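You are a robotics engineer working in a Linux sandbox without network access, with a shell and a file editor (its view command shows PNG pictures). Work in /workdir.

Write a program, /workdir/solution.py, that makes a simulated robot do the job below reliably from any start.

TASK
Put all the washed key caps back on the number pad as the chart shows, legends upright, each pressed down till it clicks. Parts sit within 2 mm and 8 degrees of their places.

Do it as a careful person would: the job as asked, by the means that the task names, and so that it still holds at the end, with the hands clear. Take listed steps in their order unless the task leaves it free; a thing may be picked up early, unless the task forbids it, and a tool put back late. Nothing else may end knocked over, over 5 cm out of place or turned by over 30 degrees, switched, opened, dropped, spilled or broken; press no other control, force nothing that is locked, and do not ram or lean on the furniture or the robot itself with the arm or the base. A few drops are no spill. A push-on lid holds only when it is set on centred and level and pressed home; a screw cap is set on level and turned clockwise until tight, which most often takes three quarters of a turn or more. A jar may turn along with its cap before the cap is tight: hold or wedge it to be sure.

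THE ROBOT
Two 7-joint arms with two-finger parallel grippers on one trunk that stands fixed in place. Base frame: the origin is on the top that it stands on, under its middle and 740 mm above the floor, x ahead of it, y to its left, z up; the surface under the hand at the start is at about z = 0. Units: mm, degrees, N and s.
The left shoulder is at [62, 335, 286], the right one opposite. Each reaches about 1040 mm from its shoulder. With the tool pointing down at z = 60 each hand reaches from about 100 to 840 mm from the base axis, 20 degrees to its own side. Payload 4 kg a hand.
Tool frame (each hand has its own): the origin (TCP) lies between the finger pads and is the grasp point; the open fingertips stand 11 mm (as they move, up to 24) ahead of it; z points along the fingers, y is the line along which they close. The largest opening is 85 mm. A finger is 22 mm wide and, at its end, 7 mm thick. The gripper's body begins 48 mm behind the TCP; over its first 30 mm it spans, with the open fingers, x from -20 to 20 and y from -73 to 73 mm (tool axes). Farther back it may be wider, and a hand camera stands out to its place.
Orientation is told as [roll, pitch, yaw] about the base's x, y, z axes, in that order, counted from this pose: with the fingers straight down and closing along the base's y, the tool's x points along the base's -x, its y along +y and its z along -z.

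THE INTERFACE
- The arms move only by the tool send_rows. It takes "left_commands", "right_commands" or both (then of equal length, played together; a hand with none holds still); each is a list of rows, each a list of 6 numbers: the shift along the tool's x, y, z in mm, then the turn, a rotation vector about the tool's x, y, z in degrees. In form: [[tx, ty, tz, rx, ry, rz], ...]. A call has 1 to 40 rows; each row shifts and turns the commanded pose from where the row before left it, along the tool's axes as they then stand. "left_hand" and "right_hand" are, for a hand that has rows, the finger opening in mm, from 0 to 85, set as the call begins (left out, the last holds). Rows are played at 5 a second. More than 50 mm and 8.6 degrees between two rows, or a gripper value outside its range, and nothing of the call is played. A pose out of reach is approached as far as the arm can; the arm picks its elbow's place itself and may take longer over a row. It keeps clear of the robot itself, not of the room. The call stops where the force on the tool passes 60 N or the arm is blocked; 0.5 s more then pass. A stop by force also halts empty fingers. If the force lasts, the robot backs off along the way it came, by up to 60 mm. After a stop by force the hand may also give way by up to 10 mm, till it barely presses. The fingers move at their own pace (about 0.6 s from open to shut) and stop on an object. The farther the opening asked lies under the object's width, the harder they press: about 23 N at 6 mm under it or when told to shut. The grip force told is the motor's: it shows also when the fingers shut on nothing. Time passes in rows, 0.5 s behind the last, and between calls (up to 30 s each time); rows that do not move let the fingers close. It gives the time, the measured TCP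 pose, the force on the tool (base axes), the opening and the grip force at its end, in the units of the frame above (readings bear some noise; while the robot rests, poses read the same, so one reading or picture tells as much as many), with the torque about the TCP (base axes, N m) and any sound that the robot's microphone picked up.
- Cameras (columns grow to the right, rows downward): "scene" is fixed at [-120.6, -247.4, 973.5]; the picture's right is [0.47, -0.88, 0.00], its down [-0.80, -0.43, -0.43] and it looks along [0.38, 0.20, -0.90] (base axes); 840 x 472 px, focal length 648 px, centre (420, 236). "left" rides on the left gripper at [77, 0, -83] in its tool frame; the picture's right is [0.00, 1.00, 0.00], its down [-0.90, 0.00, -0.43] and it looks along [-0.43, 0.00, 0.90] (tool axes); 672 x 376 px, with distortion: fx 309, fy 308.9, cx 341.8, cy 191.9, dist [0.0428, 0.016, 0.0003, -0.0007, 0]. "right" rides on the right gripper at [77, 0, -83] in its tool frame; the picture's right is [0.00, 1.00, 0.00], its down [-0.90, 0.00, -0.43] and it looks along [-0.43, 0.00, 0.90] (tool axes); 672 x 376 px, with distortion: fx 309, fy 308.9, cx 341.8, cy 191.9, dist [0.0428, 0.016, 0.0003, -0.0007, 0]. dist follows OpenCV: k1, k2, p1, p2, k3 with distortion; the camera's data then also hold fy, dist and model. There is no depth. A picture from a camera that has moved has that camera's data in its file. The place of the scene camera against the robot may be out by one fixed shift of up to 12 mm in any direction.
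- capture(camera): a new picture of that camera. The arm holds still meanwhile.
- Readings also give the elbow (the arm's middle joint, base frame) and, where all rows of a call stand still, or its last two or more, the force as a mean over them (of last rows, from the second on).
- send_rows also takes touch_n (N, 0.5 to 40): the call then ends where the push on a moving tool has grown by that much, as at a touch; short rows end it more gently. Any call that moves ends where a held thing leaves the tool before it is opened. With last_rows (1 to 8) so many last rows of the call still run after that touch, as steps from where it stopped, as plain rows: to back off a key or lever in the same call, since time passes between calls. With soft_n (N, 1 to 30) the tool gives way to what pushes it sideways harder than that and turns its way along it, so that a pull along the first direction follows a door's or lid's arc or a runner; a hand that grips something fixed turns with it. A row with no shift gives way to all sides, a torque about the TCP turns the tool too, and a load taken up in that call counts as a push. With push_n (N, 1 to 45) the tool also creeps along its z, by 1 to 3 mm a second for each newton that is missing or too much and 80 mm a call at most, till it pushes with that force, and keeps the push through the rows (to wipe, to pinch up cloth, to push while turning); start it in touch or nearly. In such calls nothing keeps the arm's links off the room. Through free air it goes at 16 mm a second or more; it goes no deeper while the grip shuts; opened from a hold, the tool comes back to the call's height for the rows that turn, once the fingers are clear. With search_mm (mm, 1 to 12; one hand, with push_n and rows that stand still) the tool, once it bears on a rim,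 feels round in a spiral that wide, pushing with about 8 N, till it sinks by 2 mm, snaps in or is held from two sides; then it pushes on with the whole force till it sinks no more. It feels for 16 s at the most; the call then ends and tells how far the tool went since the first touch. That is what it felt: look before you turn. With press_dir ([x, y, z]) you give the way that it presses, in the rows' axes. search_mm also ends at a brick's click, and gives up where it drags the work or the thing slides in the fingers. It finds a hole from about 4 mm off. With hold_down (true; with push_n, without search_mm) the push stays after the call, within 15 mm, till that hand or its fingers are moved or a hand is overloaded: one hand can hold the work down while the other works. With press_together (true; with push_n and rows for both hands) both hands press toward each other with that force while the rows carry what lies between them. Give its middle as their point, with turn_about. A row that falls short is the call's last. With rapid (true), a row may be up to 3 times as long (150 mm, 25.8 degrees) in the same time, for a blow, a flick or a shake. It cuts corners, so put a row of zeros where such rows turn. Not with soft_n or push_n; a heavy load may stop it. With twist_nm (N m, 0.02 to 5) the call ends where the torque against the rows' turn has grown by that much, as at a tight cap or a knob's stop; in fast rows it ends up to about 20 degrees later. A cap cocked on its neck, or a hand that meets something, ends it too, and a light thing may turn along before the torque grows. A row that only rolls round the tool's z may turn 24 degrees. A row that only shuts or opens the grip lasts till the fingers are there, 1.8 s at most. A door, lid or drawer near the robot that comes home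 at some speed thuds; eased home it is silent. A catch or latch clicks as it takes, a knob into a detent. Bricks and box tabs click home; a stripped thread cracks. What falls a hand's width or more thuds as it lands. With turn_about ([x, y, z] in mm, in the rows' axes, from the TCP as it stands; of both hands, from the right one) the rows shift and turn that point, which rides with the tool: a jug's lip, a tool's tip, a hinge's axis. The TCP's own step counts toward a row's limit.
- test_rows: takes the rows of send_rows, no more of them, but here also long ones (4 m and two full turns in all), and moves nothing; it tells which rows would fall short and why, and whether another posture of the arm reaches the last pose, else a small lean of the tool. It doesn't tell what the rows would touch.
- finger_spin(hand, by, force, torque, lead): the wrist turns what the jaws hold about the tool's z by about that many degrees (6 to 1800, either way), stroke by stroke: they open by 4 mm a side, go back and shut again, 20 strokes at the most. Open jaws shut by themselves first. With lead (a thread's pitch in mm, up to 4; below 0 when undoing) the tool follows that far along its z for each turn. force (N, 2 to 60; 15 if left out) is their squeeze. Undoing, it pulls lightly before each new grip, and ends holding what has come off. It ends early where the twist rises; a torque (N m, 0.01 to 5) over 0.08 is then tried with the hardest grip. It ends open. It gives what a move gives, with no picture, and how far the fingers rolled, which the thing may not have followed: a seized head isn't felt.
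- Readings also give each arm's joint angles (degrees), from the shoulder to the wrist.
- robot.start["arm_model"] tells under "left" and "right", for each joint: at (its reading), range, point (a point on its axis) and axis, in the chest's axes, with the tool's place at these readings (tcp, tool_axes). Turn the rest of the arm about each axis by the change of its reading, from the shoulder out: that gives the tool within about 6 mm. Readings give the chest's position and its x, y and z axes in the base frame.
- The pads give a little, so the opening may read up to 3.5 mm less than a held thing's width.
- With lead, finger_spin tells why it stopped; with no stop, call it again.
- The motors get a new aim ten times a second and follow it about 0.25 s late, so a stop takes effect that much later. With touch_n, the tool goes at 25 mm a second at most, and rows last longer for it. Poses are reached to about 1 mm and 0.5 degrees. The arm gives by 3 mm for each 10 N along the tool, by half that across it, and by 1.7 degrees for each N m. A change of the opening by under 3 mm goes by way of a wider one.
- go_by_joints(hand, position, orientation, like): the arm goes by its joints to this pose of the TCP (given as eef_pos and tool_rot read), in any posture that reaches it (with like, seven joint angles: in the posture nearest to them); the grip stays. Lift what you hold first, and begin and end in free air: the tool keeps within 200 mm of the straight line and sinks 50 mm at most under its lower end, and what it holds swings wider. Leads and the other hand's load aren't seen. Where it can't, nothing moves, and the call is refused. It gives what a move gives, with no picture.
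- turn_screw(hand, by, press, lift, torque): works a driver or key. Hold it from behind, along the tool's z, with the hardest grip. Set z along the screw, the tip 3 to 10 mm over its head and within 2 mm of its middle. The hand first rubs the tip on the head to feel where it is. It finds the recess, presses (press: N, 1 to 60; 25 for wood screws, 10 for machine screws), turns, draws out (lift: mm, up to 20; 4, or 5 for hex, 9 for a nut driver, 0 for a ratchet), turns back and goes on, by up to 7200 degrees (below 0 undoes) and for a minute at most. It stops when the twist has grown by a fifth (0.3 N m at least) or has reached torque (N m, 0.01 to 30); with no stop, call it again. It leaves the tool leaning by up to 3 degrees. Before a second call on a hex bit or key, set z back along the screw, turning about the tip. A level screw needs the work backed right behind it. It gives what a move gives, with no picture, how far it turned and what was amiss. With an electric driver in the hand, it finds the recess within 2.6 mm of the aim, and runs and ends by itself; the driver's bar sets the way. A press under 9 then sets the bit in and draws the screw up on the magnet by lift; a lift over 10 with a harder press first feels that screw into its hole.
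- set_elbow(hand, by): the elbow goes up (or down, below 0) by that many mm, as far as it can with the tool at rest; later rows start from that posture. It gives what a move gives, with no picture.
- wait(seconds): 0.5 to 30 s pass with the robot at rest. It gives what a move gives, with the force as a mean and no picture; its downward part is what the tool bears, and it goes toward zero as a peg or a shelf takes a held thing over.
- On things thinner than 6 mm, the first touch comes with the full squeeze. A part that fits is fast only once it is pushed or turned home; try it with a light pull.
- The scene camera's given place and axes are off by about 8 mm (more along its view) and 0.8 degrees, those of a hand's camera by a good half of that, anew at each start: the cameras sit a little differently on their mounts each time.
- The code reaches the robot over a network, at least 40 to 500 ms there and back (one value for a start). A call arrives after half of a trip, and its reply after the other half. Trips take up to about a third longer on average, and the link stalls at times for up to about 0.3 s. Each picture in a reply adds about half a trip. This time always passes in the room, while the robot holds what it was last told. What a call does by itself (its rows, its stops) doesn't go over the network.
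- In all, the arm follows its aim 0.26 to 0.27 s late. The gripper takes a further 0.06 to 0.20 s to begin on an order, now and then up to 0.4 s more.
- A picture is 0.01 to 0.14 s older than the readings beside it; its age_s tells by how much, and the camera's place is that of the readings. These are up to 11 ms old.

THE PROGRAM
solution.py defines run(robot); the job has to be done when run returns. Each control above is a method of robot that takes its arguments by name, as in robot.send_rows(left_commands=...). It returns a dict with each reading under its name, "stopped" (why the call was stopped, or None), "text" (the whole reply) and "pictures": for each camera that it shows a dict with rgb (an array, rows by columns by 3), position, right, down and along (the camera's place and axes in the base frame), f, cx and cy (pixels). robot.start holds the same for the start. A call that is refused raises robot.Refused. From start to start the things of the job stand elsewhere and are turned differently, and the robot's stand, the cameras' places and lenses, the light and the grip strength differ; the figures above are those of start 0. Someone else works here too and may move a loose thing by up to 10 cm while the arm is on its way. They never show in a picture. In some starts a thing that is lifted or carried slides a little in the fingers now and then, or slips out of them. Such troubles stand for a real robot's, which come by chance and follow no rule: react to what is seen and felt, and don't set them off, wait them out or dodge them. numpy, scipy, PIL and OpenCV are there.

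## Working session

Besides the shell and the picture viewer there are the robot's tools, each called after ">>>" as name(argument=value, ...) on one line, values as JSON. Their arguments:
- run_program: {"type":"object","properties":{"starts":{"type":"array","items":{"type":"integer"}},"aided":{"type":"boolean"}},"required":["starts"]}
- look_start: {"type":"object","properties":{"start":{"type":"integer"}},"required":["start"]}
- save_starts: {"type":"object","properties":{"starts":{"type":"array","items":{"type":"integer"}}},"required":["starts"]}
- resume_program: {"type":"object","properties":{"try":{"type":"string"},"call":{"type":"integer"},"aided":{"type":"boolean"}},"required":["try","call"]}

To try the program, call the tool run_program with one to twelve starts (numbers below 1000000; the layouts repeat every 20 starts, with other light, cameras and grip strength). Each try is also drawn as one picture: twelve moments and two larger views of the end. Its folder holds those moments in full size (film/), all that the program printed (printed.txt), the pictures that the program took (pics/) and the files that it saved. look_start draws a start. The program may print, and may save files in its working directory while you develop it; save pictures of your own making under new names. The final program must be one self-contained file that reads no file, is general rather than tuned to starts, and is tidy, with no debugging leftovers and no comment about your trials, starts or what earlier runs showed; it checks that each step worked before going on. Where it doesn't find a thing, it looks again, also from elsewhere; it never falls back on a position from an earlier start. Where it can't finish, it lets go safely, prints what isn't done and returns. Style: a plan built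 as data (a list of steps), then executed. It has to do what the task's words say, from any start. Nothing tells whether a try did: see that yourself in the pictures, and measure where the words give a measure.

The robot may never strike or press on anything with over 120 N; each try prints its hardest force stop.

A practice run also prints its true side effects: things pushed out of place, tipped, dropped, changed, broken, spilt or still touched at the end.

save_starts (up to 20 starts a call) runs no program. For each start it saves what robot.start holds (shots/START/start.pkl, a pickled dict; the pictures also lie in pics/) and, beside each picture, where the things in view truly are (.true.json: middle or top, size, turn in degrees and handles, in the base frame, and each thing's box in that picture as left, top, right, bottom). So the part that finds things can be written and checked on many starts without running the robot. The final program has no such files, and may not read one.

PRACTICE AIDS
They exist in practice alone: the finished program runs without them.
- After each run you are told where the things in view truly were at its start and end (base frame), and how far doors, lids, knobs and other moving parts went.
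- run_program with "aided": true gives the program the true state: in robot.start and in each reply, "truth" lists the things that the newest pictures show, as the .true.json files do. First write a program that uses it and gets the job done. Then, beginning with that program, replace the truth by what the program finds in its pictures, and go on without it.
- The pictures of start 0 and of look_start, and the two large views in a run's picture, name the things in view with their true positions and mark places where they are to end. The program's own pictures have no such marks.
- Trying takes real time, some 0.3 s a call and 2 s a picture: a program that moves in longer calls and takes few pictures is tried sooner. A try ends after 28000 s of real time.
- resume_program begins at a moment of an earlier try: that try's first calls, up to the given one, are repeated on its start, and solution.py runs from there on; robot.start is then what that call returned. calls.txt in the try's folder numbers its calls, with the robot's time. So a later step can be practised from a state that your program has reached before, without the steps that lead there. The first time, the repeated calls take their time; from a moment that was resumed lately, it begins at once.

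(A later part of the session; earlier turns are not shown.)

```bash
cd /workdir && ls && ls runs && wc -l parts/* && grep -v '^#' runs/011_start40/log.txt | cut -c1-220 | head -300
```

```text
__pycache__
build.sh
cal0.py
calx.pkl
core.py
devlib.py
embed.py
fits.pkl
ld.py
mains
mktemplates.py
mont.py
parts
parts_old
pics
runs
shots
solution.py
st.py
start0
sub.py
t1.py
t10.py
t11.py
t12.py
t13.py
t2.py
t3.py
t3.txt
t4.py
t5.py
t6.py
t7.py
t8.py
t9.py
templates.pkl
v
vers
002_start0
003_start9
004_start0
005_start0
006_start0
007_start22
007_start29
008_start24
008_start26
008_start27
008_start28
008_start30
008_start33
008_start36
008_start39
009_start0
009_start7
010_start40
010_start42
011_start40
011_start42
   19 parts/00_head.py
   21 parts/05_keys.py
  119 parts/10_geom.py
  159 parts/20_view.py
  352 parts/40_cap.py
  109 parts/50_table.py
  165 parts/55_pad.py
  214 parts/60_arm.py
  166 parts/70_room.py
   91 parts/75_grip.py
  464 parts/80_job.py
   44 parts/95_data.py
 1923 total
[0] STEP draw_back #0
[1]   keys send_rows ['stopped', 'text', 'clock', "left joints allow a turn about the tool's z of", 'chest position', 'chest axes', 'pictures']
[1]   #1 send l 1  t=1.5 1.1s [536.4  83.5 338.8] [-0.1 -0.1  0. ] F [-0.7  0.8 -0.2] gap 85.3   
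[2]   keys send_rows ['stopped', 'text', 'clock', "right joints allow a turn about the tool's z of", 'chest position', 'chest axes', 'pictures']
[2]   #2 send r 3  t=2.7 0.9s [ 458.2 -290.   340.1] [ 0.1 -0.1  0. ] F [ 1.2 -0.1  0.4] gap 85.2   
[7]   keys go_by_joints ['stopped', 'text', 'clock', 'chest position', 'chest axes', 'pictures']
[7]   #3 go_b r   t=7.7 4.5s [ 320.3 -599.8  380.4] [  0.   -0.2 -89.9] F [-0.1 -0.2 -0.1] gap 85.2   dj 1 
[9]   #4 go_b r   t=9.0 1.9s [ 320.2 -599.8  329.6] [ -0.1  -0.2 -89.9] F [ 0.2 -0.1 -0.1] gap 85.2   dj 1 
[11]   #5 go_b l   t=12.3 2.6s [319.8 600.2 329.4] [-0.1 -0.1 89.8] F [ 0.  -0.6 -1.3] gap 85.3   dj 0 
[11] STEP find_pad #5
[12]   keys capture ['stopped', 'text', 'taken', 'pictures']
[16]  spot 280 0.41 [ 314.  -111.    15.4   -0.    -0.   -90. ] 3.7s
[22]   #7 go_b r   t=20.9 5.4s [ 287.6 -117.6  146.5] [-0.3  0.  15.1] F [-0.1 -0.1  0. ] gap 85.2   dj 3 
[24]  spot 60 0.48 [ 295.  -111.    15.4   -0.    -0.   -90. ] 1.2s
[24] STEP feel_level #8 left
[28]   #9 go_b r   t=26.9 4.2s [ 320.  -599.7  330. ] [  0.   -0.1 -90. ] F [-0.4  0.7 -0.2] gap 85.2   dj 1 
[30]   keys send_rows ['stopped', 'text', 'clock', "left joints allow a turn about the tool's z of", 'chest position', 'chest axes', 'pictures']
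[30]   #10 send l 3 hand=0 t=29.0 1.8s [320.2 600.  329.5] [ 0.  -0.2 90. ] F [-0.9  0.3  0.3] gap 0.0   
[34]   #11 go_b l   t=34.0 4.4s [359.9   0.1 200.2] [-0.1  0.1 19.9] F [ 0.7 -0.6  0. ] gap 0.0   dj 1 
[36]   #12 go_b l   t=35.6 1.5s [ 294.7 -111.4   88.8] [ 0.  -0.1 20. ] F [0.2 0.2 0.1] gap 0.0   dj 2 
[38]   #13 send l 10 ch_n=2.5 t=38.2 1.9s [ 294.9 -111.5   45.7] [-0.1  0.  20. ] F [0.5 0.1 0.7] gap 0.0   
[40]   keys send_rows ['stopped', 'text', 'clock', "left joints allow a turn about the tool's z of", 'chest position', 'chest axes', 'stopped in row 10 (left hand)', 'pictures']
[40]   #14 send l 16 ch_n=2.5 t=40.9 2.2s [ 294.1 -110.2   40. ] [-0.1  0.  20. ] F [-0.6  0.5  0.1] gap 0.0 TOUCH  
[40]  lower 8.6 miss [-0.9  0.8]
[41]   #15 send l 2 hand=85 t=41.9 1.2s [ 294.1 -110.9  108.2] [-0.3  0.  19.8] F [-0.3 -0.5 -0.2] gap 85.2   
[41]  level left 0.6
[41] STEP calibrate #15 left
[42]   #16 go_b l   t=42.8 0.7s [ 304.8 -107.8  116.3] [-0.2  0.1 19.8] F [-0.2 -0.6 -0.3] gap 85.2   dj 3 
[45]   #18 go_b l   t=45.5 1.9s [ 277.5 -117.5   89.2] [ -0.1 -21.9  20.2] F [0.  0.8 0.9] gap 85.2   dj 2 
[49]   #20 go_b l   t=49.1 3.4s [ 291.5 -101.2   81.1] [  0.1  -0.1 109.9] F [-0.4  0.4 -1. ] gap 85.2   dj 1 
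[53]   #22 go_b l   t=52.4 2.2s [ 303.2 -134.7   92.7] [  0.1 -25.1 110. ] F [0.2 0.2 0.3] gap 85.2   dj 1 
[59]   #24 go_b l   t=57.8 4.4s [ 285.3 -114.8   81.1] [   0.1    0.1 -160. ] F [ 0.1 -0.1 -1.4] gap 85.2   dj 1 
[63]   #26 go_b l   t=60.4 1.9s [ 261.9 -122.9   83.3] [   0.2   20.  -159.9] F [-0.7 -0.4  0.3] gap 85.2   dj 2 
[67]   #28 go_b l   t=64.6 3.2s [296.4 -95.1  89.9] [  0.1 -20.  -94.9] F [0.  0.1 0.1] gap 85.2   dj 1 
[71]   #30 go_b l   t=67.8 2.2s [ 293.5 -120.8   80.7] [  0.    0.1 -95.2] F [-0.4  0.8  0.4] gap 85.2   dj 2 
[73]  spot 35 0.5 [ 299.  -116.    15.4   -0.    -0.   -90. ] 1.3s
[74]  spot 35 0.43 [ 298.  -116.    15.4   -0.    -0.   -90. ] 1.1s
[75]  spot 35 0.5 [ 307.  -111.    15.4   -0.    -0.   -90. ] 0.9s
[76]  spot 35 0.38 [ 307.  -112.    15.4   -0.    -0.   -90. ] 0.9s
[77]  spot 35 0.52 [ 301.  -103.    15.4   -0.    -0.   -90. ] 0.9s
[78]  spot 35 0.54 [ 301.  -103.    15.4   -0.    -0.   -90. ] 0.9s
[79]  spot 35 0.39 [ 295.  -106.    15.4   -0.    -0.   -90. ] 0.9s
[79]  spot 35 0.48 [ 294.  -106.    15.4   -0.    -0.   -90. ] 0.9s
[80]  cal 8 [ 300.14 -109.58   15.4     0.      0.    -89.93] [ 5.97  2.44 -0.54 -0.01 -0.01 -0.61] 0.48
[80] STEP feel_level #31 right
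[88]   #32 go_b l   t=80.0 7.3s [360.2   0.4 200.6] [   0.3    0.  -135.1] F [ 0.3 -0.7  0.4] gap 85.2   dj 2 
[96]   #33 go_b l   t=92.3 8.0s [320.4 600.1 330.1] [ 0.   0.  90.1] F [-0.3 -0.1 -0.7] gap 85.2   dj 1 
[98]   keys send_rows ['stopped', 'text', 'clock', "right joints allow a turn about the tool's z of", 'chest position', 'chest axes', 'pictures']
[98]   #34 send r 3 hand=0 t=95.1 1.6s [ 320.1 -599.9  330. ] [  0.   -0.1 -90. ] F [ 0.4 -0.7 -0.2] gap 0.2   
[102]   #35 go_b r   t=99.7 3.8s [ 300.1 -109.4   89.6] [  0.   0. -20.] F [0.5 0.9 0.9] gap 0.2   dj 3 
[104]   #36 send r 10 ch_n=2.5 t=102.3 2.3s [ 300.1 -109.1   46.6] [ -0.1   0.  -20.1] F [0.9 0.9 0. ] gap 0.2   
[106]   keys send_rows ['stopped', 'text', 'clock', "right joints allow a turn about the tool's z of", 'chest position', 'chest axes', 'stopped in row 10 (right hand)', 'pictures']
[106]   #37 send r 16 ch_n=2.5 t=104.8 1.8s [ 300.4 -110.3   39.9] [  0.    0.  -20.1] F [-0.4  0.   0.6] gap 0.2 TOUCH  
[106]  lower 8.5 miss [ 0.26 -0.72]
[107]   #38 send r 2 hand=85 t=106.5 1.2s [ 299.1 -108.5  108.7] [  0.1  -0.1 -20.1] F [-0.4  0.4  0.7] gap 85.3   
[107]  level right 0.5
[107] STEP calibrate #38 right
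[109]   #39 go_b r   t=107.5 1.0s [ 309.  -113.   115.6] [  0.1  -0.1 -20.1] F [-0.2  0.7 -0.2] gap 85.3   dj 1 
[112]   #41 go_b r   t=112.0 2.6s [ 282.8 -103.5   89.2] [  0.  -21.8 -19.9] F [0.5 0.8 1. ] gap 85.3   dj 2 
[115]   #43 go_b r   t=115.4 2.4s [ 296.7 -119.2   81.1] [   0.    -0.3 -109.9] F [0.  0.2 0.6] gap 85.3   dj 1 
[118]   #45 go_b r   t=118.2 2.0s [308.5 -86.2  92.7] [   0.   -24.8 -110.1] F [ 0.   0.2 -0.9] gap 85.3   dj 1 
[123]   #47 go_b r   t=123.0 3.1s [ 290.3 -106.3   80.7] [  0.2   0.1 159.9] F [-0.6  0.1 -0.4] gap 85.3   dj 2 
[127]   #49 go_b r   t=127.3 3.1s [267.4 -97.4  82.8] [ -0.3  19.9 160.1] F [ 0.6 -0.3 -0.6] gap 85.3   dj 2 
[132]   #51 go_b r   t=133.3 3.9s [ 301.8 -126.    90.3] [ -0.1 -19.9  95.2] F [-0.3 -0.8  0.6] gap 85.3   dj 1 
[136]   #53 go_b r   t=137.8 2.9s [299.2 -99.7  80.8] [ 0.2 -0.1 94.8] F [-0.3  0.8  0.2] gap 85.3   dj 2 
[138]  spot 35 0.45 [ 296.1 -108.6   15.4   -0.    -0.   -90. ] 0.9s
[139]  spot 35 0.36 [ 294.1 -107.6   15.4    0.     0.    90. ] 0.9s
[140]  spot 35 0.43 [ 302.1 -106.6   15.4   -0.    -0.   -90. ] 0.8s
[140]  spot 35 0.28 [ 294.1 -114.6   15.4    0.     0.   180. ] 0.9s
[142]  spot 35 0.44 [ 304.1 -113.6   15.4   -0.    -0.   -90. ] 1.1s
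[142]  spot 35 0.51 [ 303.1 -112.6   15.4   -0.    -0.   -90. ] 1.0s
[144]  spot 35 0.35 [ 299.1 -116.6   15.4   -0.    -0.   -90. ] 1.0s
[145]  spot 35 0.45 [ 299.1 -115.6   15.4   -0.    -0.   -90. ] 1.0s
[145]  cal 8 [ 299.63 -110.68   15.4    -0.     -0.    -90.14] [-0.18  2.85 -0.48 -0.4  -0.26 -0.25] 0.24
[145] STEP survey #54
[159]   #55 go_b r   t=153.2 9.1s [ 279.7 -300.   175.5] [ 0.1 14.8 59.9] F [-0.1 -0.2  0.2] gap 85.3   dj 1 
[163]   #57 go_b r   t=156.6 2.3s [ 340.1 -430.   175.2] [-0.1 14.9 89.9] F [ 0.3 -0.5  0.3] gap 85.3   dj 4 
[174]   #59 go_b r   t=170.4 10.4s [ 279.7 -300.6  175.4] [  0.2  15.  -30.1] F [ 0.1  0.  -0.1] gap 85.3   dj 4 
[177]   #61 go_b r   t=172.7 1.6s [ 340.1 -430.1  175.4] [ -0.1  15.2 -90. ] F [ 0.4  0.  -0.7] gap 85.3   dj 0 
[179]   #63 go_b r   t=174.3 1.1s [ 279.3 -495.   175.5] [  0.   15.2 -89.8] F [ 0.3 -0.6 -0.3] gap 85.3   dj 1 
[183]   #65 go_b r   t=178.1 2.7s [ 339.5 -170.   175.6] [  0.1  14.8 -90. ] F [ 0.5 -0.4  0.9] gap 85.3   dj 1 
[186]   #67 go_b r   t=181.0 2.3s [159.8 -40.3 175.6] [ 0.1 14.9  0.2] F [0.2 0.2 0.7] gap 85.3   dj 4 
[190]   #69 go_b r   t=184.3 2.6s [400.1  90.2 175.3] [ 0.  15.1  0.2] F [-1.  -0.2 -0.7] gap 85.3   dj 1 
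[205]   #71 go_b r   t=200.0 13.6s [279.9  90.3 175.4] [ 0.2 15.  90.4] F [-0.7 -0.5  0.1] gap 85.3   dj 2 
[209]   #73 go_b r   t=201.9 2.0s [360.   -0.7 200.6] [-0.1 14.9 90. ] F [ 0.4 -0.7  0.3] gap 85.3   dj 3 
[220]   #74 go_b r   t=216.8 11.0s [ 320.6 -599.8  330.5] [ -0.2   0.  -90.2] F [-0.9  0.1  1.4] gap 85.3   dj 1 
[223]   #75 go_b l   t=219.8 3.1s [339.5 219.5 175.4] [-0.1 14.9 89.9] F [ 0.2  0.3 -0.4] gap 85.2   dj 2 
[232]   #77 go_b l   t=231.3 8.0s [339.9 220.  175.3] [ -0.1  -0.2 -90. ] F [ 1.  -0.7 -0.3] gap 85.2   dj 1 
[240]   #79 go_b l   t=239.8 6.4s [ 279.5 -104.8  175.5] [ 0.  15.  90.2] F [1.2 0.  0.1] gap 85.2   dj 4 
[245]   #81 go_b l   t=245.2 4.0s [159.9  25.1 175.9] [-0.1 14.9 -0.1] F [-0.9  0.4 -0.5] gap 85.2   dj 4 
[249]   #83 go_b l   t=248.2 2.3s [460.4  25.  175.3] [ 0.  15.1 -0.1] F [-0.4 -0.5 -0.4] gap 85.2   dj 0 
[261]  survey 2 23 [(150, 228, 0.62), (322, 226, 0.67), (354, 226, 0.62), (336, 218, 0.62), (162, 204, 0.62), (278, 198, 0.71), (176, 196, 0.62), (406, 192, 0.58), (164, 148, 1.0), (528, 128, 0.75), (490, 102, 1.0), (444
[261] STEP examine #84 (array([150., 228.,  13.]), None)
[271]   #85 go_b l   t=267.1 10.6s [187.  175.5 132.5] [  0.1 -15.1 120. ] F [ 0.8 -0.4  0.1] gap 85.2   dj 1 
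[279]   #87 go_b l   t=274.7 6.3s [320.  600.  330.9] [ 0.1  0.  90.1] F [0.3 0.1 0.4] gap 85.2   dj 1 
[282]   #88 go_b r   t=279.6 3.3s [360.    0.2 330.6] [0.1 0.1 0. ] F [-0.7  0.2 -0.2] gap 85.3   dj 4 
[284]   #89 go_b r   t=282.0 1.6s [142.  226.3  96.9] [ 0.1  0.1 15.2] F [-0.6  0.7  0.1] gap 85.3   dj 3 
[290]   #91 go_b r   t=288.4 4.4s [229.7 109.7 330.6] [  0.2   0.  -90.1] F [ 0.3 -0.3 -0.5] gap 85.3   dj 0 
[293]   #92 go_b r   t=292.1 2.6s [123.1 200.2  74.5] [   0.1    0.1 -134.8] F [ 0.5  0.1 -0.3] gap 85.3   dj 1 
[310]   #94 go_b r   t=304.8 7.1s [148.6 169.6 163.4] [  0.  -29.9 104.9] F [-0.6  0.4  0.1] gap 85.3   dj 0 
[312]   #95 go_b r   t=307.2 1.7s [173.1 139.2 112.1] [  0.  -29.9 105.1] F [-0.3 -0.1 -0.3] gap 85.3   dj 1 
[314]  identify 4 None square [162.2 240.9   8.8] tilt 96.8 m 0.00 sh 0.28 sc -0.7 11.0s
[314] STEP examine #96 (array([322., 226.,  13.]), None)
[318]   #97 go_b r   t=313.1 3.5s [329.5 196.3 145.2] [  0.2   0.2 105. ] F [ 0.3 -0.4 -0.6] gap 85.3   dj 1 
[325]   #99 go_b r   t=324.4 6.6s [300.8 247.4 145. ] [  0.1   0.1 -45.1] F [-0.2 -0.5  0.1] gap 85.3   dj 2 
[332]   #101 go_b r   t=332.2 4.4s [385.4 225.8 133. ] [   0.   -15.1 -179.9] F [0.5 0.2 0.3] gap 85.3   dj 2 
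[350]   #103 go_b r   t=349.1 10.8s [276.9 180.8 132.7] [  0.2 -14.8  45. ] F [-0.1  0.8  0. ] gap 85.3   dj 5 
[353]  identify 4 None wide [329.9 244.6   8.7] tilt 102.3 m 0.00 sh 0.41 sc 7.4 8.7s
[353] STEP examine #104 (array([354., 226.,  13.]), None)
[354]   #105 go_b r   t=351.9 1.6s [309.3 181.1 132. ] [  0.2 -14.7  44.9] F [ 0.1  0.6 -0.3] gap 85.3   dj 4 
[361]   #107 go_b r   t=361.2 5.3s [375.7 247.6 145.1] [   0.2    0.1 -134.8] F [ 0.2 -1.1  0.5] gap 85.3   dj 0 
[366]   #109 go_b r   t=367.1 3.6s [385.8 170.8 132.9] [ -0.1 -15.1 120.1] F [0.4 0.4 0.3] gap 85.3   dj 1 
[383]   #111 go_b r   t=383.7 9.6s [290.2 226.1 132.9] [  0.2 -14.8  -0.3] F [ 0.4 -0.3  0.6] gap 85.3   dj 3 
[386]  identify 4 None wide [354.  244.1   9.7] tilt 176.8 m 0.00 sh 0.44 sc 10.7 8.5s
[386] STEP examine #112 (array([336., 218.,  13.]), None)
[388]   #113 go_b r   t=387.4 2.3s [307.2 226.  145.4] [ -0.2   0.  -15.1] F [-0.5  0.1  0. ] gap 85.3   dj 0 
[394]   #115 go_b r   t=396.4 5.5s [366.  217.8 145. ] [  -0.1   -0.1 -180. ] F [-0.3 -0.8 -1. ] gap 85.3   dj 1 
[399]   #117 go_b r   t=402.0 3.4s [335.5 154.7 133.2] [  0.  -15.1  89.9] F [ 0.6 -0.3 -0.6] gap 85.3   dj 1 
[401]  identify 3 None square [337.7 227.8   9.2] tilt 95.2 m 0.00 sh 0.34 sc 1.7 2.2s
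[401] STEP examine #118 (array([162., 204.,  13.]), None)
[412]   #119 go_b r   t=415.8 10.5s [156.7 198.6 148.4] [ 0.  -0.1  0.1] F [0.1 0.3 0. ] gap 85.3   dj 4 
[414]   #120 go_b r   t=418.9 2.7s [156.9 198.5  97.7] [ 0.   0.1 45. ] F [-0.4 -0.7  0.1] gap 85.3   dj 2 
[417]   #122 go_b r   t=421.6 1.9s [230.4 109.9 200.7] [ 0.1 -0.1  0.1] F [ 0.6 -0.3  0.6] gap 85.3   dj 4 
[424]   #123 go_b r   t=429.7 6.5s [156.2 197.7  64.1] [   0.1   -0.2 -134.7] F [ 0.3 -0.4  1. ] gap 85.3   dj 0 
[428]   #125 go_b r   t=432.0 1.7s [156.1 198.1 114. ] [  -0.1    0.  -135.2] F [-0.4 -0.4  0.2] gap 85.3   dj 0 
[430]   #126 go_b r   t=435.9 2.8s [206.8 158.7 133.2] [ -0.2 -14.9 134.9] F [ 0.2 -1.   0.5] gap 85.3   dj 1 
[433]  identify 3 None wide [182.3 205.6   8.8] tilt 96.8 m 0.08 sh 0.29 sc -0.9 2.6s
[433] STEP examine #127 (array([278., 198.,  13.]), None)
[435]   #128 go_b r   t=439.2 2.4s [285.5 170.1  93. ] [ -0.1 -14.8 104.9] F [ 0.3  0.4 -0.4] gap 85.3   dj 1 
[439]   #130 go_b r   t=443.0 2.7s [285.3 170.1 142.6] [ -0.1   0.  179.8] F [ 0.6 -0.1 -0.3] gap 85.3   dj 0 
[441]   #131 go_b r   t=444.5 1.3s [307.9 205.8 144.8] [   0.    -0.1 -165.1] F [0.3 0.2 0.1] gap 85.3   dj 1 
[450]   #133 go_b r   t=455.3 7.4s [248.5 190.1 145.2] [ 0.1  0.  14.9] F [ 0.8  0.6 -0.8] gap 85.3   dj 1 
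[462]   #135 go_b r   t=465.1 5.7s [212.4 132.2 112.2] [  0.1 -30.   44.8] F [-0.5  0.5  0.1] gap 85.3   dj 2 
[465]  identify 4 None wide [259.9 207.2   9. ] tilt 180.0 m 0.00 sh 0.44 sc 9.5 8.2s
[465] STEP examine #136 (array([176., 196.,  13.]), None)
[469]   #137 go_b r   t=470.0 3.4s [230.  109.8 200.7] [ -0.3 -30.3  45.1] F [0.4 0.3 0.7] gap 85.3   dj 2 
[470]   #138 go_b r   t=472.5 1.8s [173.9 192.2  64.8] [  0.  -15.2  59.7] F [-0.5 -0.1  0.2] gap 85.3   dj 5 
[473]   #140 go_b r   t=474.6 1.6s [230.1  -0.1 110.3] [ 0.2 -0.2 45. ] F [0.3 0.  0.3] gap 85.3   dj 4 
[479]   #141 go_b r   t=482.7 5.4s [175.9 157.1  74.7] [  0.    0.  -89.8] F [ 0.2  0.4 -0.3] gap 85.3   dj 1 
[482]   #143 go_b r   t=485.0 1.3s [175.6 157.6 125.5] [  0.    0.1 -89.8] F [-0.3 -0.4 -0.2] gap 85.3   dj 2 
[486]   #144 go_b r   t=489.9 3.6s [237.6 179.4 133. ] [ -0.1 -15.1 165.1] F [0.5 0.5 0.4] gap 85.3   dj 0 
[488]  identify 3 None wide [182.7 215.8   9. ] tilt 180.0 m 0.00 sh 0.33 sc 2.3 2.8s
[488] STEP examine #145 (array([406., 192.,  13.]), None)
[491]   #146 go_b r   t=494.6 3.1s [405.1 144.2 132.9] [  0. -30.  90.] F [-0.2 -0.1  0.4] gap 85.3   dj 1 
[493]   #147 go_b r   t=496.7 1.6s [405.2 143.7  82.7] [ -0.1 -30.   90. ] F [ 0.2 -0.1 -0.4] gap 85.3   dj 0 
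[495]   #149 go_b r   t=499.0 1.4s [396.4 155.2 195.1] [  0.  -30.   89.9] F [-0.3  0.8  0.5] gap 85.3   dj 1 
[500]   #150 go_b r   t=506.2 4.7s [396.4 154.9  75.2] [  -0.1   -0.1 -105.1] F [-0.4 -0.4  0.1] gap 85.3   dj 1 
[504]   #152 go_b r   t=509.2 1.7s [360.2 109.5 201.3] [ -0.2   0.1 -89.9] F [ 0.2 -0.2 -0.2] gap 85.3   dj 2 
[507]   #153 go_b r   t=512.4 2.4s [382.6 192.  112.7] [ -0.1 -30.1   0. ] F [0.4 0.1 0.4] gap 85.3   dj 2 
[518]   #155 go_b r   t=520.9 5.4s [379.5 209.9 204.1] [ -0.2 -30.  -44.9] F [ 0.3  0.  -0.3] gap 85.3   dj 1 
[519]   #156 go_b r   t=521.9 1.1s [375.8 227.  154.7] [ -0.3 -30.1 -44.9] F [ 0.9  0.2 -0.3] gap 85.3   dj 1 
[522]  identify 4 None wide [433.7 183.5   8.8] tilt 96.8 m 0.04 sh 0.43 sc 7.2 8.2s
[522] STEP examine #157 (array([164., 148.,  13.]), None)
[525]   #158 go_b r   t=526.7 3.1s [300.4 110.3 110.7] [ -0.1 -30.1 -45.1] F [-0.1 -0.6 -0.6] gap 85.3   dj 0 
[527]   #159 go_b r   t=529.1 1.6s [183.6 115.1  75.4] [  0.1  -0.1 -59.7] F [ 0.2 -0.7  0.1] gap 85.3   dj 2 
[531]   #161 go_b r   t=534.1 3.1s [160.5 145.1 114.7] [  0.1 -14.9  44.8] F [-0.2 -0.1  0.1] gap 85.3   dj 3 
[532]   #162 go_b r   t=535.3 1.2s [160.8 144.5  65.1] [  0.  -14.8  44.8] F [ 0.2  0.2 -0.4] gap 85.3   dj 2 
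[535]  identify 2 Del square [163.5 144.8   9. ] tilt 0.0 m 0.91 sh 0.80 sc 27.3 1.7s
[535]  grip right straight lean 0 hold [ 0.  0. 29.] open 25.0 hover 50 cost 1.2 neighbours [] 0.4s
[535] STEP pick #163 (array([164., 148.,  13.]), 'Del')
[538]   #164 send r 3 hand=25 t=539.4 2.4s [160.9 144.8  65.5] [  0.1 -14.9  44.8] F [0.2 0.2 0.6] gap 24.9   
[540]   #165 go_b r   t=541.7 2.0s [163.8 144.5  88.8] [ 0.  -0.2 46. ] F [-1.2 -0.6 -0.8] gap 24.9   dj 1 
[541]   seen Del square [163.  144.2   9. ] tilt 0.0 m 0.91 sh 0.87 sc 27.0
[541]  again [-0.5 -0.6 -0.   0.   0.  -0.7]
[543]   #167 send r 10 ch_n=3 t=544.8 2.0s [163.  144.8  49.2] [ 0.  -0.1 45.2] F [ 0.7 -0.6  0.3] gap 24.9   
[545]   #168 send r 6 ch_n=3 t=546.5 1.6s [163.  143.7  39.6] [ 0.  -0.1 45.2] F [-0.2  0.2 -0.1] gap 24.9   
[545]  lower 1.11 miss [-0.05 -0.48]
[546]   #169 send r 3 hand=0 t=548.1 1.3s [163.  143.9  39.9] [ 0.  -0.2 45.2] F [0.4 0.7 0.6] gap 15.3   
[547]   #170 send r 2  t=549.1 1.1s [164.2 144.2  88.4] [ 0.  -0.1 45.2] F [ 0.   0.1 -0.2] gap 15.3   
[547] STEP insert #170 (array([164., 148.,  13.]), 'Del')
[565]   #171 go_b r   t=564.1 17.7s [ 261.5 -119.4   78.5] [ 0.2 -0.1 89.9] F [ 0.2 -0.5 -0.1] gap 15.3   dj 3 
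[566]   seen Del square [ 261.5 -119.    47.3] tilt 1.8 m 0.81 sh 0.84 sc 23.2
[566]  inhand [-0.2 -0.1  0.3  0.1  1.7 -0.3] held [-0.4 -0.1 30.7] 0.6s
[566]  track True [ 0.2 -0.2  0.1  0.  -0.   0. ] 13/13 [] 0.0s
[570]   #173 send r 6 ch_n=3 t=566.7 3.5s [ 261.8 -121.2   58.1] [ 0.2 -0.1 89.5] F [ 0.3 -0.7  0.1] gap 15.3   
[573]   #174 send r 10 ch_n=3 t=569.3 2.8s [ 261.4 -119.7   50.2] [ 0.2 -0.1 89.5] F [ 0.3  0.5 -0.3] gap 15.3   
[573]  lower 0.05 miss [-0.19  0.66]
[574]   #175 send r 3 hand=25 t=570.9 1.4s [ 261.4 -119.8   50.2] [ 0.2 -0.1 89.5] F [-0.8  0.6  0.1] gap 25.0   
[575]   #176 send r 1  t=571.7 0.6s [ 261.5 -120.6   64.4] [ 0.1 -0.2 89.5] F [-0.2  0.1  0.8] gap 25.0   
[575] STEP press #176 (array([ 262., -120.,   17.]), 'Del')
[576]   #177 send r 1 hand=0 t=573.0 0.9s [ 262.4 -121.3   62.1] [ 0.2 -0.1 89.5] F [-0.7 -0.3  0.8] gap 0.0   
[579]   #178 send r 10 ch_n=3 t=575.7 2.9s [ 261.8 -121.    51.2] [ 0.2 -0.1 89.5] F [0.2 0.1 0.8] gap 0.0 TOUCH  
[582]   keys send_rows ['stopped', 'text', 'clock', "right joints allow a turn about the tool's z of", 'chest position', 'chest axes', 'heard', 'stopped in row 9 (right hand)', 'pictures']
[582]   #179 send r 13 ch_n=14 t=578.2 3.0s [ 262.2 -120.7   50. ] [ 0.1 -0.2 89.5] F [-0.1  1.1  1.2] gap 0.0 TOUCH  heard: snap
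[586]   keys send_rows ['stopped', 'text', 'clock', "right joints allow a turn about the tool's z of", 'chest position', 'chest axes', 'stopped in row 12 (right hand)', 'pictures']
[586]   #180 send r 17 ch_n=22 t=581.1 4.2s [ 261.5 -119.8   50.2] [ 0.2 -0.1 89.5] F [-0.1 -1.1  2. ] gap 0.0 TOUCH  
[587]   #181 send r 2  t=582.1 1.0s [ 261.8 -120.6   95.7] [ 0.1 -0.2 89.5] F [0.7 0.2 0.1] gap 0.0   
[588] PRINT Del is on.
[588] STEP examine #182 (array([528., 128.,  13.]), None)
[590]   #183 go_b r   t=585.5 2.5s [525.5 125.1  65.1] [ -0.1 -15.   59.8] F [-0.5  0.9  0.5] gap 0.0   dj 3 
[591]   #184 send r 3 hand=85 t=587.3 1.1s [525.4 124.9  65.1] [ -0.1 -15.1  59.8] F [-1.  -0.7 -1. ] gap 84.9   
[594]   #186 go_b r   t=589.4 1.6s [299.8 109.9 111.1] [-0.1  0.1 90.1] F [-1.5  0.  -0.1] gap 84.9   dj 1 
[605]   #187 go_b r   t=601.6 10.2s [536.6 113.4 162.9] [  0.1  -0.1 -60.2] F [-0.5  0.  -0.3] gap 84.9   dj 1 
[610]   #189 go_b r   t=606.4 3.3s [438.7 104.7 112.9] [  0.  -30.3  15. ] F [ 0.1 -0.8  0.4] gap 84.9   dj 2 
[632]   #191 go_b r   t=624.7 12.4s [493.8 105.5 198.6] [  0.1   0.2 135.1] F [ 0.2 -0.1 -0.2] gap 84.9   dj 1 
[633]   #192 go_b r   t=625.9 1.1s [549.9 106.3 145.4] [  0.2   0.2 135.1] F [ 1.   0.3 -0.3] gap 84.9   dj 1 
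[635]  identify 4 None wide [539.8 146.4   7.9] tilt 172.3 m 0.00 sh 0.33 sc 2.3 11.1s
[635] STEP examine #193 (array([490., 102.,  13.]), None)
[639]   #194 go_b r   t=632.7 3.8s [490.4  63.8 195.4] [   0.1    0.2 -135.2] F [-0.3  0.3 -0.4] gap 84.9   dj 2 
[641]   #195 go_b r   t=635.8 2.4s [490.4  63.5  75.1] [  0.    0.  -89.8] F [ 0.   0.3 -0.3] gap 84.9   dj 1 
[648]   #197 go_b r   t=642.0 4.9s [360.  109.8 111.3] [  -0.1    0.2 -180. ] F [-0.6 -0.5 -0.6] gap 84.9   dj 1 
[650]   #198 go_b r   t=645.9 2.9s [489.9  97.5  64.8] [  0.  -15.1  90.1] F [ 0.1 -0.7  0.2] gap 84.9   dj 0 
[653]  identify 2 6 square [487.1 105.    9. ] tilt 0.0 m 0.89 sh 0.81 sc 28.9 1.5s
[655]  grip right straight lean 0 hold [ 0.  0. 29.] open 25.0 hover 50 cost 1.2 neighbours ['-'] 0.6s
[655] STEP pick #199 (array([490., 102.,  13.]), '6')
[657]   #200 send r 3 hand=25 t=650.8 2.3s [489.7  97.9  64.9] [ -0.1 -15.1  90.2] F [-0.4 -0.4  0.5] gap 25.2   
[659]   #201 go_b r   t=653.7 2.0s [487.  105.   88.1] [ 0.1  0.  66.9] F [0.6 0.3 0.1] gap 25.2   dj 2 
[660]   seen 6 square [487.2 104.7   9. ] tilt 0.1 m 0.91 sh 0.88 sc 27.4
[660]  again [ 0.1 -0.3 -0.   0.1 -0.1 -0.6]
[662]   #203 send r 10 ch_n=3 t=656.8 2.1s [486.9 104.6  47.7] [ 0.1  0.  66.4] F [-0.6 -0.2  1.1] gap 25.2   
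[664]   #204 send r 7 ch_n=3 t=658.8 1.2s [487.4 104.9  38.5] [ 0.1  0.  66.5] F [ 0.3  0.3 -0.2] gap 25.2   
[664]  lower 0.0 miss [0.23 0.21]
[665]   #205 send r 3 hand=0 t=660.4 1.7s [487.5 104.9  38.4] [ 0.1  0.  66.5] F [ 0.4 -0.1  0.5] gap 15.7   
[666]   #206 send r 2  t=661.5 1.1s [488.8 105.8  89.2] [ 0.1  0.  66.5] F [ 0.6 -0.5  0.4] gap 15.7   
[666] STEP insert #206 (array([490., 102.,  13.]), '6')
[671]   #207 go_b r   t=665.7 4.1s [360.2   0.1 111.2] [  0.   -0.2 134.9] F [ 0.1  0.5 -0.1] gap 15.7   dj 1 
[674]   #208 go_b r   t=669.1 3.2s [ 299.5 -120.4   77.5] [  0.   -0.1 179.8] F [-0.3  0.  -0.2] gap 15.7   dj 1 
[675]   seen 6 square [ 298.8 -120.8   47.7] tilt 1.6 m 0.89 sh 0.76 sc 22.6
[675]  inhand [-0.9  0.4  0.4  1.4  0.4  0.4] held [-0.6  0.4 29.3] 0.6s
[675]  track True [-0.7  0.7 -0.2 -0.   0.  -0.6] 13/13 [] 0.0s
[678]   #210 send r 6 ch_n=3 t=671.7 2.4s [ 299.  -119.5   58.7] [  0.   -0.1 179.8] F [0.  0.4 0.5] gap 15.7   
[680]   #211 send r 8 ch_n=3 t=673.9 2.4s [ 299.7 -119.6   50.1] [  0.    0.  179.8] F [ 0.7  1.1 -0.6] gap 15.7   
[680]  lower 0.37 miss [ 0.07 -0.07]
[682]   #212 send r 3 hand=25 t=675.3 1.3s [ 299.7 -119.6   50.1] [  0.   -0.1 179.8] F [-0.4 -0.3  0.2] gap 24.7   
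[682]   #213 send r 1  t=676.1 0.5s [ 299.8 -119.5   62.8] [  0.   -0.1 179.8] F [ 0.2 -0.2  0.9] gap 24.7   
[682] STEP press #213 (array([ 299., -120.,   17.]), '6')
[683]   #214 send r 1 hand=0 t=677.4 0.9s [ 298.2 -119.4   61.4] [  0.   -0.1 179.8] F [ 0.1  0.8 -0.1] gap 0.1   
[685]   #215 send r 10 ch_n=3 t=680.2 2.4s [ 299.6 -119.9   51.1] [  0.   -0.1 179.8] F [-0.4  0.  -0.3] gap 0.1 TOUCH  
[689]   keys send_rows ['stopped', 'text', 'clock', "right joints allow a turn about the tool's z of", 'chest position', 'chest axes', 'heard', 'stopped in row 10 (right hand)', 'pictures']
[689]   #216 send r 12 ch_n=14 t=682.9 3.9s [ 300.  -119.6   49.9] [  0.    0.  179.8] F [0.2 0.1 1.3] gap 0.1 TOUCH  heard: snap
[693]   keys send_rows ['stopped', 'text', 'clock', "right joints allow a turn about the tool's z of", 'chest position', 'chest axes', 'stopped in row 11 (right hand)', 'pictures']
[693]   #217 send r 16 ch_n=22 t=685.7 3.3s [ 299.9 -119.5   49.9] [  0.   -0.1 179.8] F [-0.8 -0.4  1.1] gap 0.1 TOUCH  
[694]   #218 send r 2  t=686.8 1.1s [ 300.5 -119.1   95.9] [ -0.1   0.  179.8] F [ 0.4 -0.1 -0.2] gap 0.1   
[695] PRINT 6 is on.
[695] STEP examine #219 (array([444.,  90.,  13.]), None)
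[698]   #220 go_b r   t=689.7 3.1s [407.   80.7  74.8] [  -0.1    0.1 -164.9] F [0.4 0.3 0. ] gap 0.1   dj 1 
[699]   #221 send r 3 hand=85 t=691.5 1.2s [406.7  80.2  75.3] [  -0.1    0.1 -165. ] F [-0.3  0.4  0.5] gap 85.2   
[704]   #223 go_b r   t=696.5 4.1s [443.6  85.2  64.9] [ -0.2 -15.1  90.2] F [ 0.   0.5 -0.2] gap 85.2   dj 1 
[707]  identify 2 - square [449.7  83.4   9. ] tilt 0.0 m 0.96 sh 0.81 sc 29.0 1.2s
[707]  grip right straight lean 0 hold [ 0.  0. 29.] open 25.0 hover 50 cost 1.2 neighbours [] 0.3s
[707] STEP pick #224 (array([444.,  90.,  13.]), '-')
[710]   #225 send r 3 hand=25 t=699.9 2.3s [443.7  85.3  64.9] [ -0.2 -15.1  90.2] F [-0.9 -0.2  0.1] gap 25.4   
[711]   #226 go_b r   t=701.7 1.4s [449.6  83.6  88.4] [ 0.2 -0.1 89.1] F [ 0.1 -0.5 -0.2] gap 25.4   dj 0 
[712]   seen - square [449.7  82.9   9. ] tilt 0.1 m 0.91 sh 0.80 sc 24.7
[712]  again [-0.  -0.5 -0.   0.1 -0.   0.8]
[715]   #228 send r 10 ch_n=3 t=704.7 2.3s [448.7  82.5  48.9] [ 0.2 -0.1 89.9] F [-0.2  0.3  0.3] gap 25.4   
[716]   #229 send r 6 ch_n=3 t=706.5 1.4s [450.1  83.5  38.6] [ 0.2 -0.1 89.9] F [ 0.2 -0.2 -0.6] gap 25.4   
[716]  lower 0.1 miss [0.46 0.66]
[717]   #230 send r 3 hand=0 t=707.9 1.2s [450.   83.4  38.6] [ 0.2 -0.1 89.9] F [ 0.1  0.5 -0.4] gap 15.5   
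[718]   #231 send r 2  t=709.0 1.3s [450.7  82.5  89.2] [ 0.2 -0.1 89.9] F [-0.3 -0.7 -0.6] gap 15.5   
[718] STEP insert #231 (array([444.,  90.,  13.]), '-')
[729]   #232 go_b r   t=719.3 10.8s [ 318.  -139.1   77. ] [  0.1   0.2 -91. ] F [ 0.2  0.3 -0.2] gap 15.5   dj 2 
[731]   seen - square [ 318.  -139.8   47. ] tilt 0.6 m 0.94 sh 0.61 sc 19.0
[731]  inhand [-1.4 -0.   0.3 -0.4  0.4 -0.2] held [-0.8 -0.  29.4] 0.5s
[731]  track True [-0.4  0.4  0.  -0.   0.  -0.1] 18/18 [] 0.1s
[734]   #234 send r 6 ch_n=3 t=721.9 3.2s [ 316.9 -136.9   57.8] [  0.1   0.2 -91. ] F [-0.2 -0.9 -0.5] gap 15.5   
[737]   #235 send r 9 ch_n=3 t=724.3 2.4s [ 318.  -137.7   50.2] [  0.1   0.2 -91. ] F [ 0.2 -0.4  2.6] gap 15.5   
[737]  lower 0.46 miss [0.56 0.11]
[739]   #236 send r 3 hand=25 t=725.7 2.0s [ 317.7 -138.1   49.3] [  0.1   0.2 -91. ] F [ 0.4 -1.   0.9] gap 24.7   
[739]   #237 send r 1  t=726.5 1.0s [ 317.3 -138.1   63. ] [  0.1   0.2 -91. ] F [-0.2 -0.9  0.5] gap 24.7   
[740] STEP press #237 (array([ 317., -139.,   17.]), '-')
[740]   #238 send r 1 hand=0 t=727.8 1.0s [ 317.2 -138.6   61.7] [  0.1   0.2 -91. ] F [ 0.6 -0.2  0.5] gap 0.0   
[743]   #239 send r 10 ch_n=3 t=730.5 2.5s [ 318.3 -139.2   51.2] [  0.1   0.2 -91. ] F [-0.7  0.4  0.8] gap 0.0 TOUCH  
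[747]   keys send_rows ['stopped', 'text', 'clock', "right joints allow a turn about the tool's z of", 'chest position', 'chest axes', 'heard', 'stopped in row 11 (right hand)', 'pictures']
[747]   #240 send r 13 ch_n=14 t=733.3 4.0s [ 318.3 -138.8   50. ] [  0.2   0.1 -91.2] F [0.2 0.8 1.8] gap 0.0 TOUCH  heard: snap
[751]   #241 send r 17 ch_n=22 t=736.1 4.1s [ 317.7 -138.    50.1] [  0.2   0.1 -91.2] F [-0.4  0.   0.6] gap 0.0 TOUCH  
[752]   #242 send r 2  t=737.3 1.3s [ 316.9 -138.1   97.3] [  0.2   0.1 -91.2] F [-0.4  0.4 -0.6] gap 0.0   
[753] PRINT - is on.
[753] STEP examine #243 (array([142.,  44.,  13.]), None)
[756]   #244 go_b r   t=739.9 2.2s [175.4  25.2  75. ] [ -0.2  -0.1 -29.7] F [-0.3  0.6 -0.3] gap 0.0   dj 2 
[757]   #245 send r 3 hand=85 t=742.1 1.7s [175.4  25.4  74.9] [ -0.2  -0.1 -30.1] F [0.3 0.4 0.4] gap 85.0   
[763]   #247 go_b r   t=748.0 4.9s [145.6  47.   64.9] [   0.1  -14.9 -135. ] F [-0.5 -0.3 -0.5] gap 85.0   dj 1 
[766]  identify 2 8 square [144.5  40.2   9. ] tilt 0.0 m 0.95 sh 0.77 sc 28.5 1.7s
[769]  grip right straight lean 0 hold [ 0.  0. 29.] open 25.0 hover 50 cost 1.2 neighbours ['Num Lock', '4'] 0.5s
[769] STEP pick #248 (array([142.,  44.,  13.]), '8')
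[773]   #249 send r 3 hand=25 t=754.4 3.7s [145.5  46.9  65.1] [   0.1  -14.9 -135. ] F [-0.3  0.   0.1] gap 24.8   
[775]   #250 go_b r   t=757.6 1.9s [144.7  40.4  88.7] [   0.2   -0.1 -172.1] F [-0.8  0.6  0.1] gap 24.8   dj 1 
[776]   seen 8 square [144.9  40.1   9. ] tilt 0.1 m 0.93 sh 0.86 sc 27.3
[776]  again [ 0.4 -0.1 -0.  -0.   0.1 -1.2]
[778]   #252 send r 10 ch_n=3 t=760.6 1.9s [146.3  40.1  48.1] [   0.3   -0.1 -173.1] F [-0.5  0.2 -0.2] gap 24.8   
[779]   #253 send r 7 ch_n=3 t=762.6 1.6s [144.4  40.1  39.7] [   0.2   -0.1 -173.1] F [-0.4  0.3 -0.7] gap 24.8   
[779]  lower 1.21 miss [-0.52 -0.06]
[781]   #254 send r 3 hand=0 t=764.2 1.6s [144.1  40.3  40. ] [   0.2   -0.1 -173.1] F [0.5 0.4 1.2] gap 15.4   
[782]   #255 send r 2  t=765.2 1.2s [143.7  41.3  88.5] [   0.2   -0.1 -173.1] F [ 0.1  0.2 -0.4] gap 15.4   
[782] STEP insert #255 (array([142.,  44.,  13.]), '8')
[788]   #256 go_b r   t=769.1 5.7s [318.1 -99.6  78.5] [-0.1  0.  89.3] F [-0.2  0.5 -0.2] gap 15.4   dj 2 
[789]   seen 8 square [ 318.4 -101.5   47.3] tilt 0.3 m 0.92 sh 0.85 sc 26.5
[789]  inhand [ 1.1 -0.3  0.2 -0.5  0.1 -0.1] held [ 1.9 -0.3 30.7] 0.6s
[790]  track True [ 0.1 -0.2 -0.1  0.  -0.   0. ] 15/15 [] 0.1s
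[792]   #258 send r 6 ch_n=3 t=771.7 2.8s [318.  -99.1  57.9] [-0.1  0.  89.4] F [ 0.1 -0.5 -0.5] gap 15.4   
[795]   #259 send r 10 ch_n=3 t=774.3 2.9s [318.5 -98.   50.9] [-0.1  0.  89.4] F [0.4 0.1 0.9] gap 15.4   
[795]  lower 1.01 miss [0.64 0.75]
[797]   #260 send r 3 hand=25 t=775.9 1.6s [318.5 -98.   50.9] [-0.1  0.  89.4] F [ 0.9  0.4 -0.8] gap 25.2   
[798]   #261 send r 1  t=776.6 0.6s [318.5 -98.4  64.7] [-0.1  0.  89.4] F [ 0.5  0.2 -0.1] gap 25.2   
[798] STEP press #261 (array([ 318., -101.,   17.]), '8')
[798]   #262 send r 1 hand=0 t=778.0 1.0s [ 317.9 -100.3   62.3] [-0.1  0.  89.4] F [-0.7  0.9  0.7] gap 0.0   
[801]   #263 send r 10 ch_n=3 t=780.7 2.4s [ 317.8 -101.2   51.1] [-0.1  0.  89.4] F [-0.4 -0.4  0.7] gap 0.0 TOUCH  
[805]   #264 send r 13 ch_n=14 t=783.4 4.0s [ 318.1 -100.7   50. ] [-0.1  0.  89.4] F [-0.8 -0.8  0.5] gap 0.0 TOUCH  heard: snap
[809]   keys send_rows ['stopped', 'text', 'clock', "right joints allow a turn about the tool's z of", 'chest position', 'chest axes', 'stopped in row 13 (right hand)', 'pictures']
[809]   #265 send r 17 ch_n=22 t=786.5 4.5s [ 318.1 -100.7   49.9] [-0.1  0.  89.4] F [-0.3  0.4  0.9] gap 0.0 TOUCH  
```

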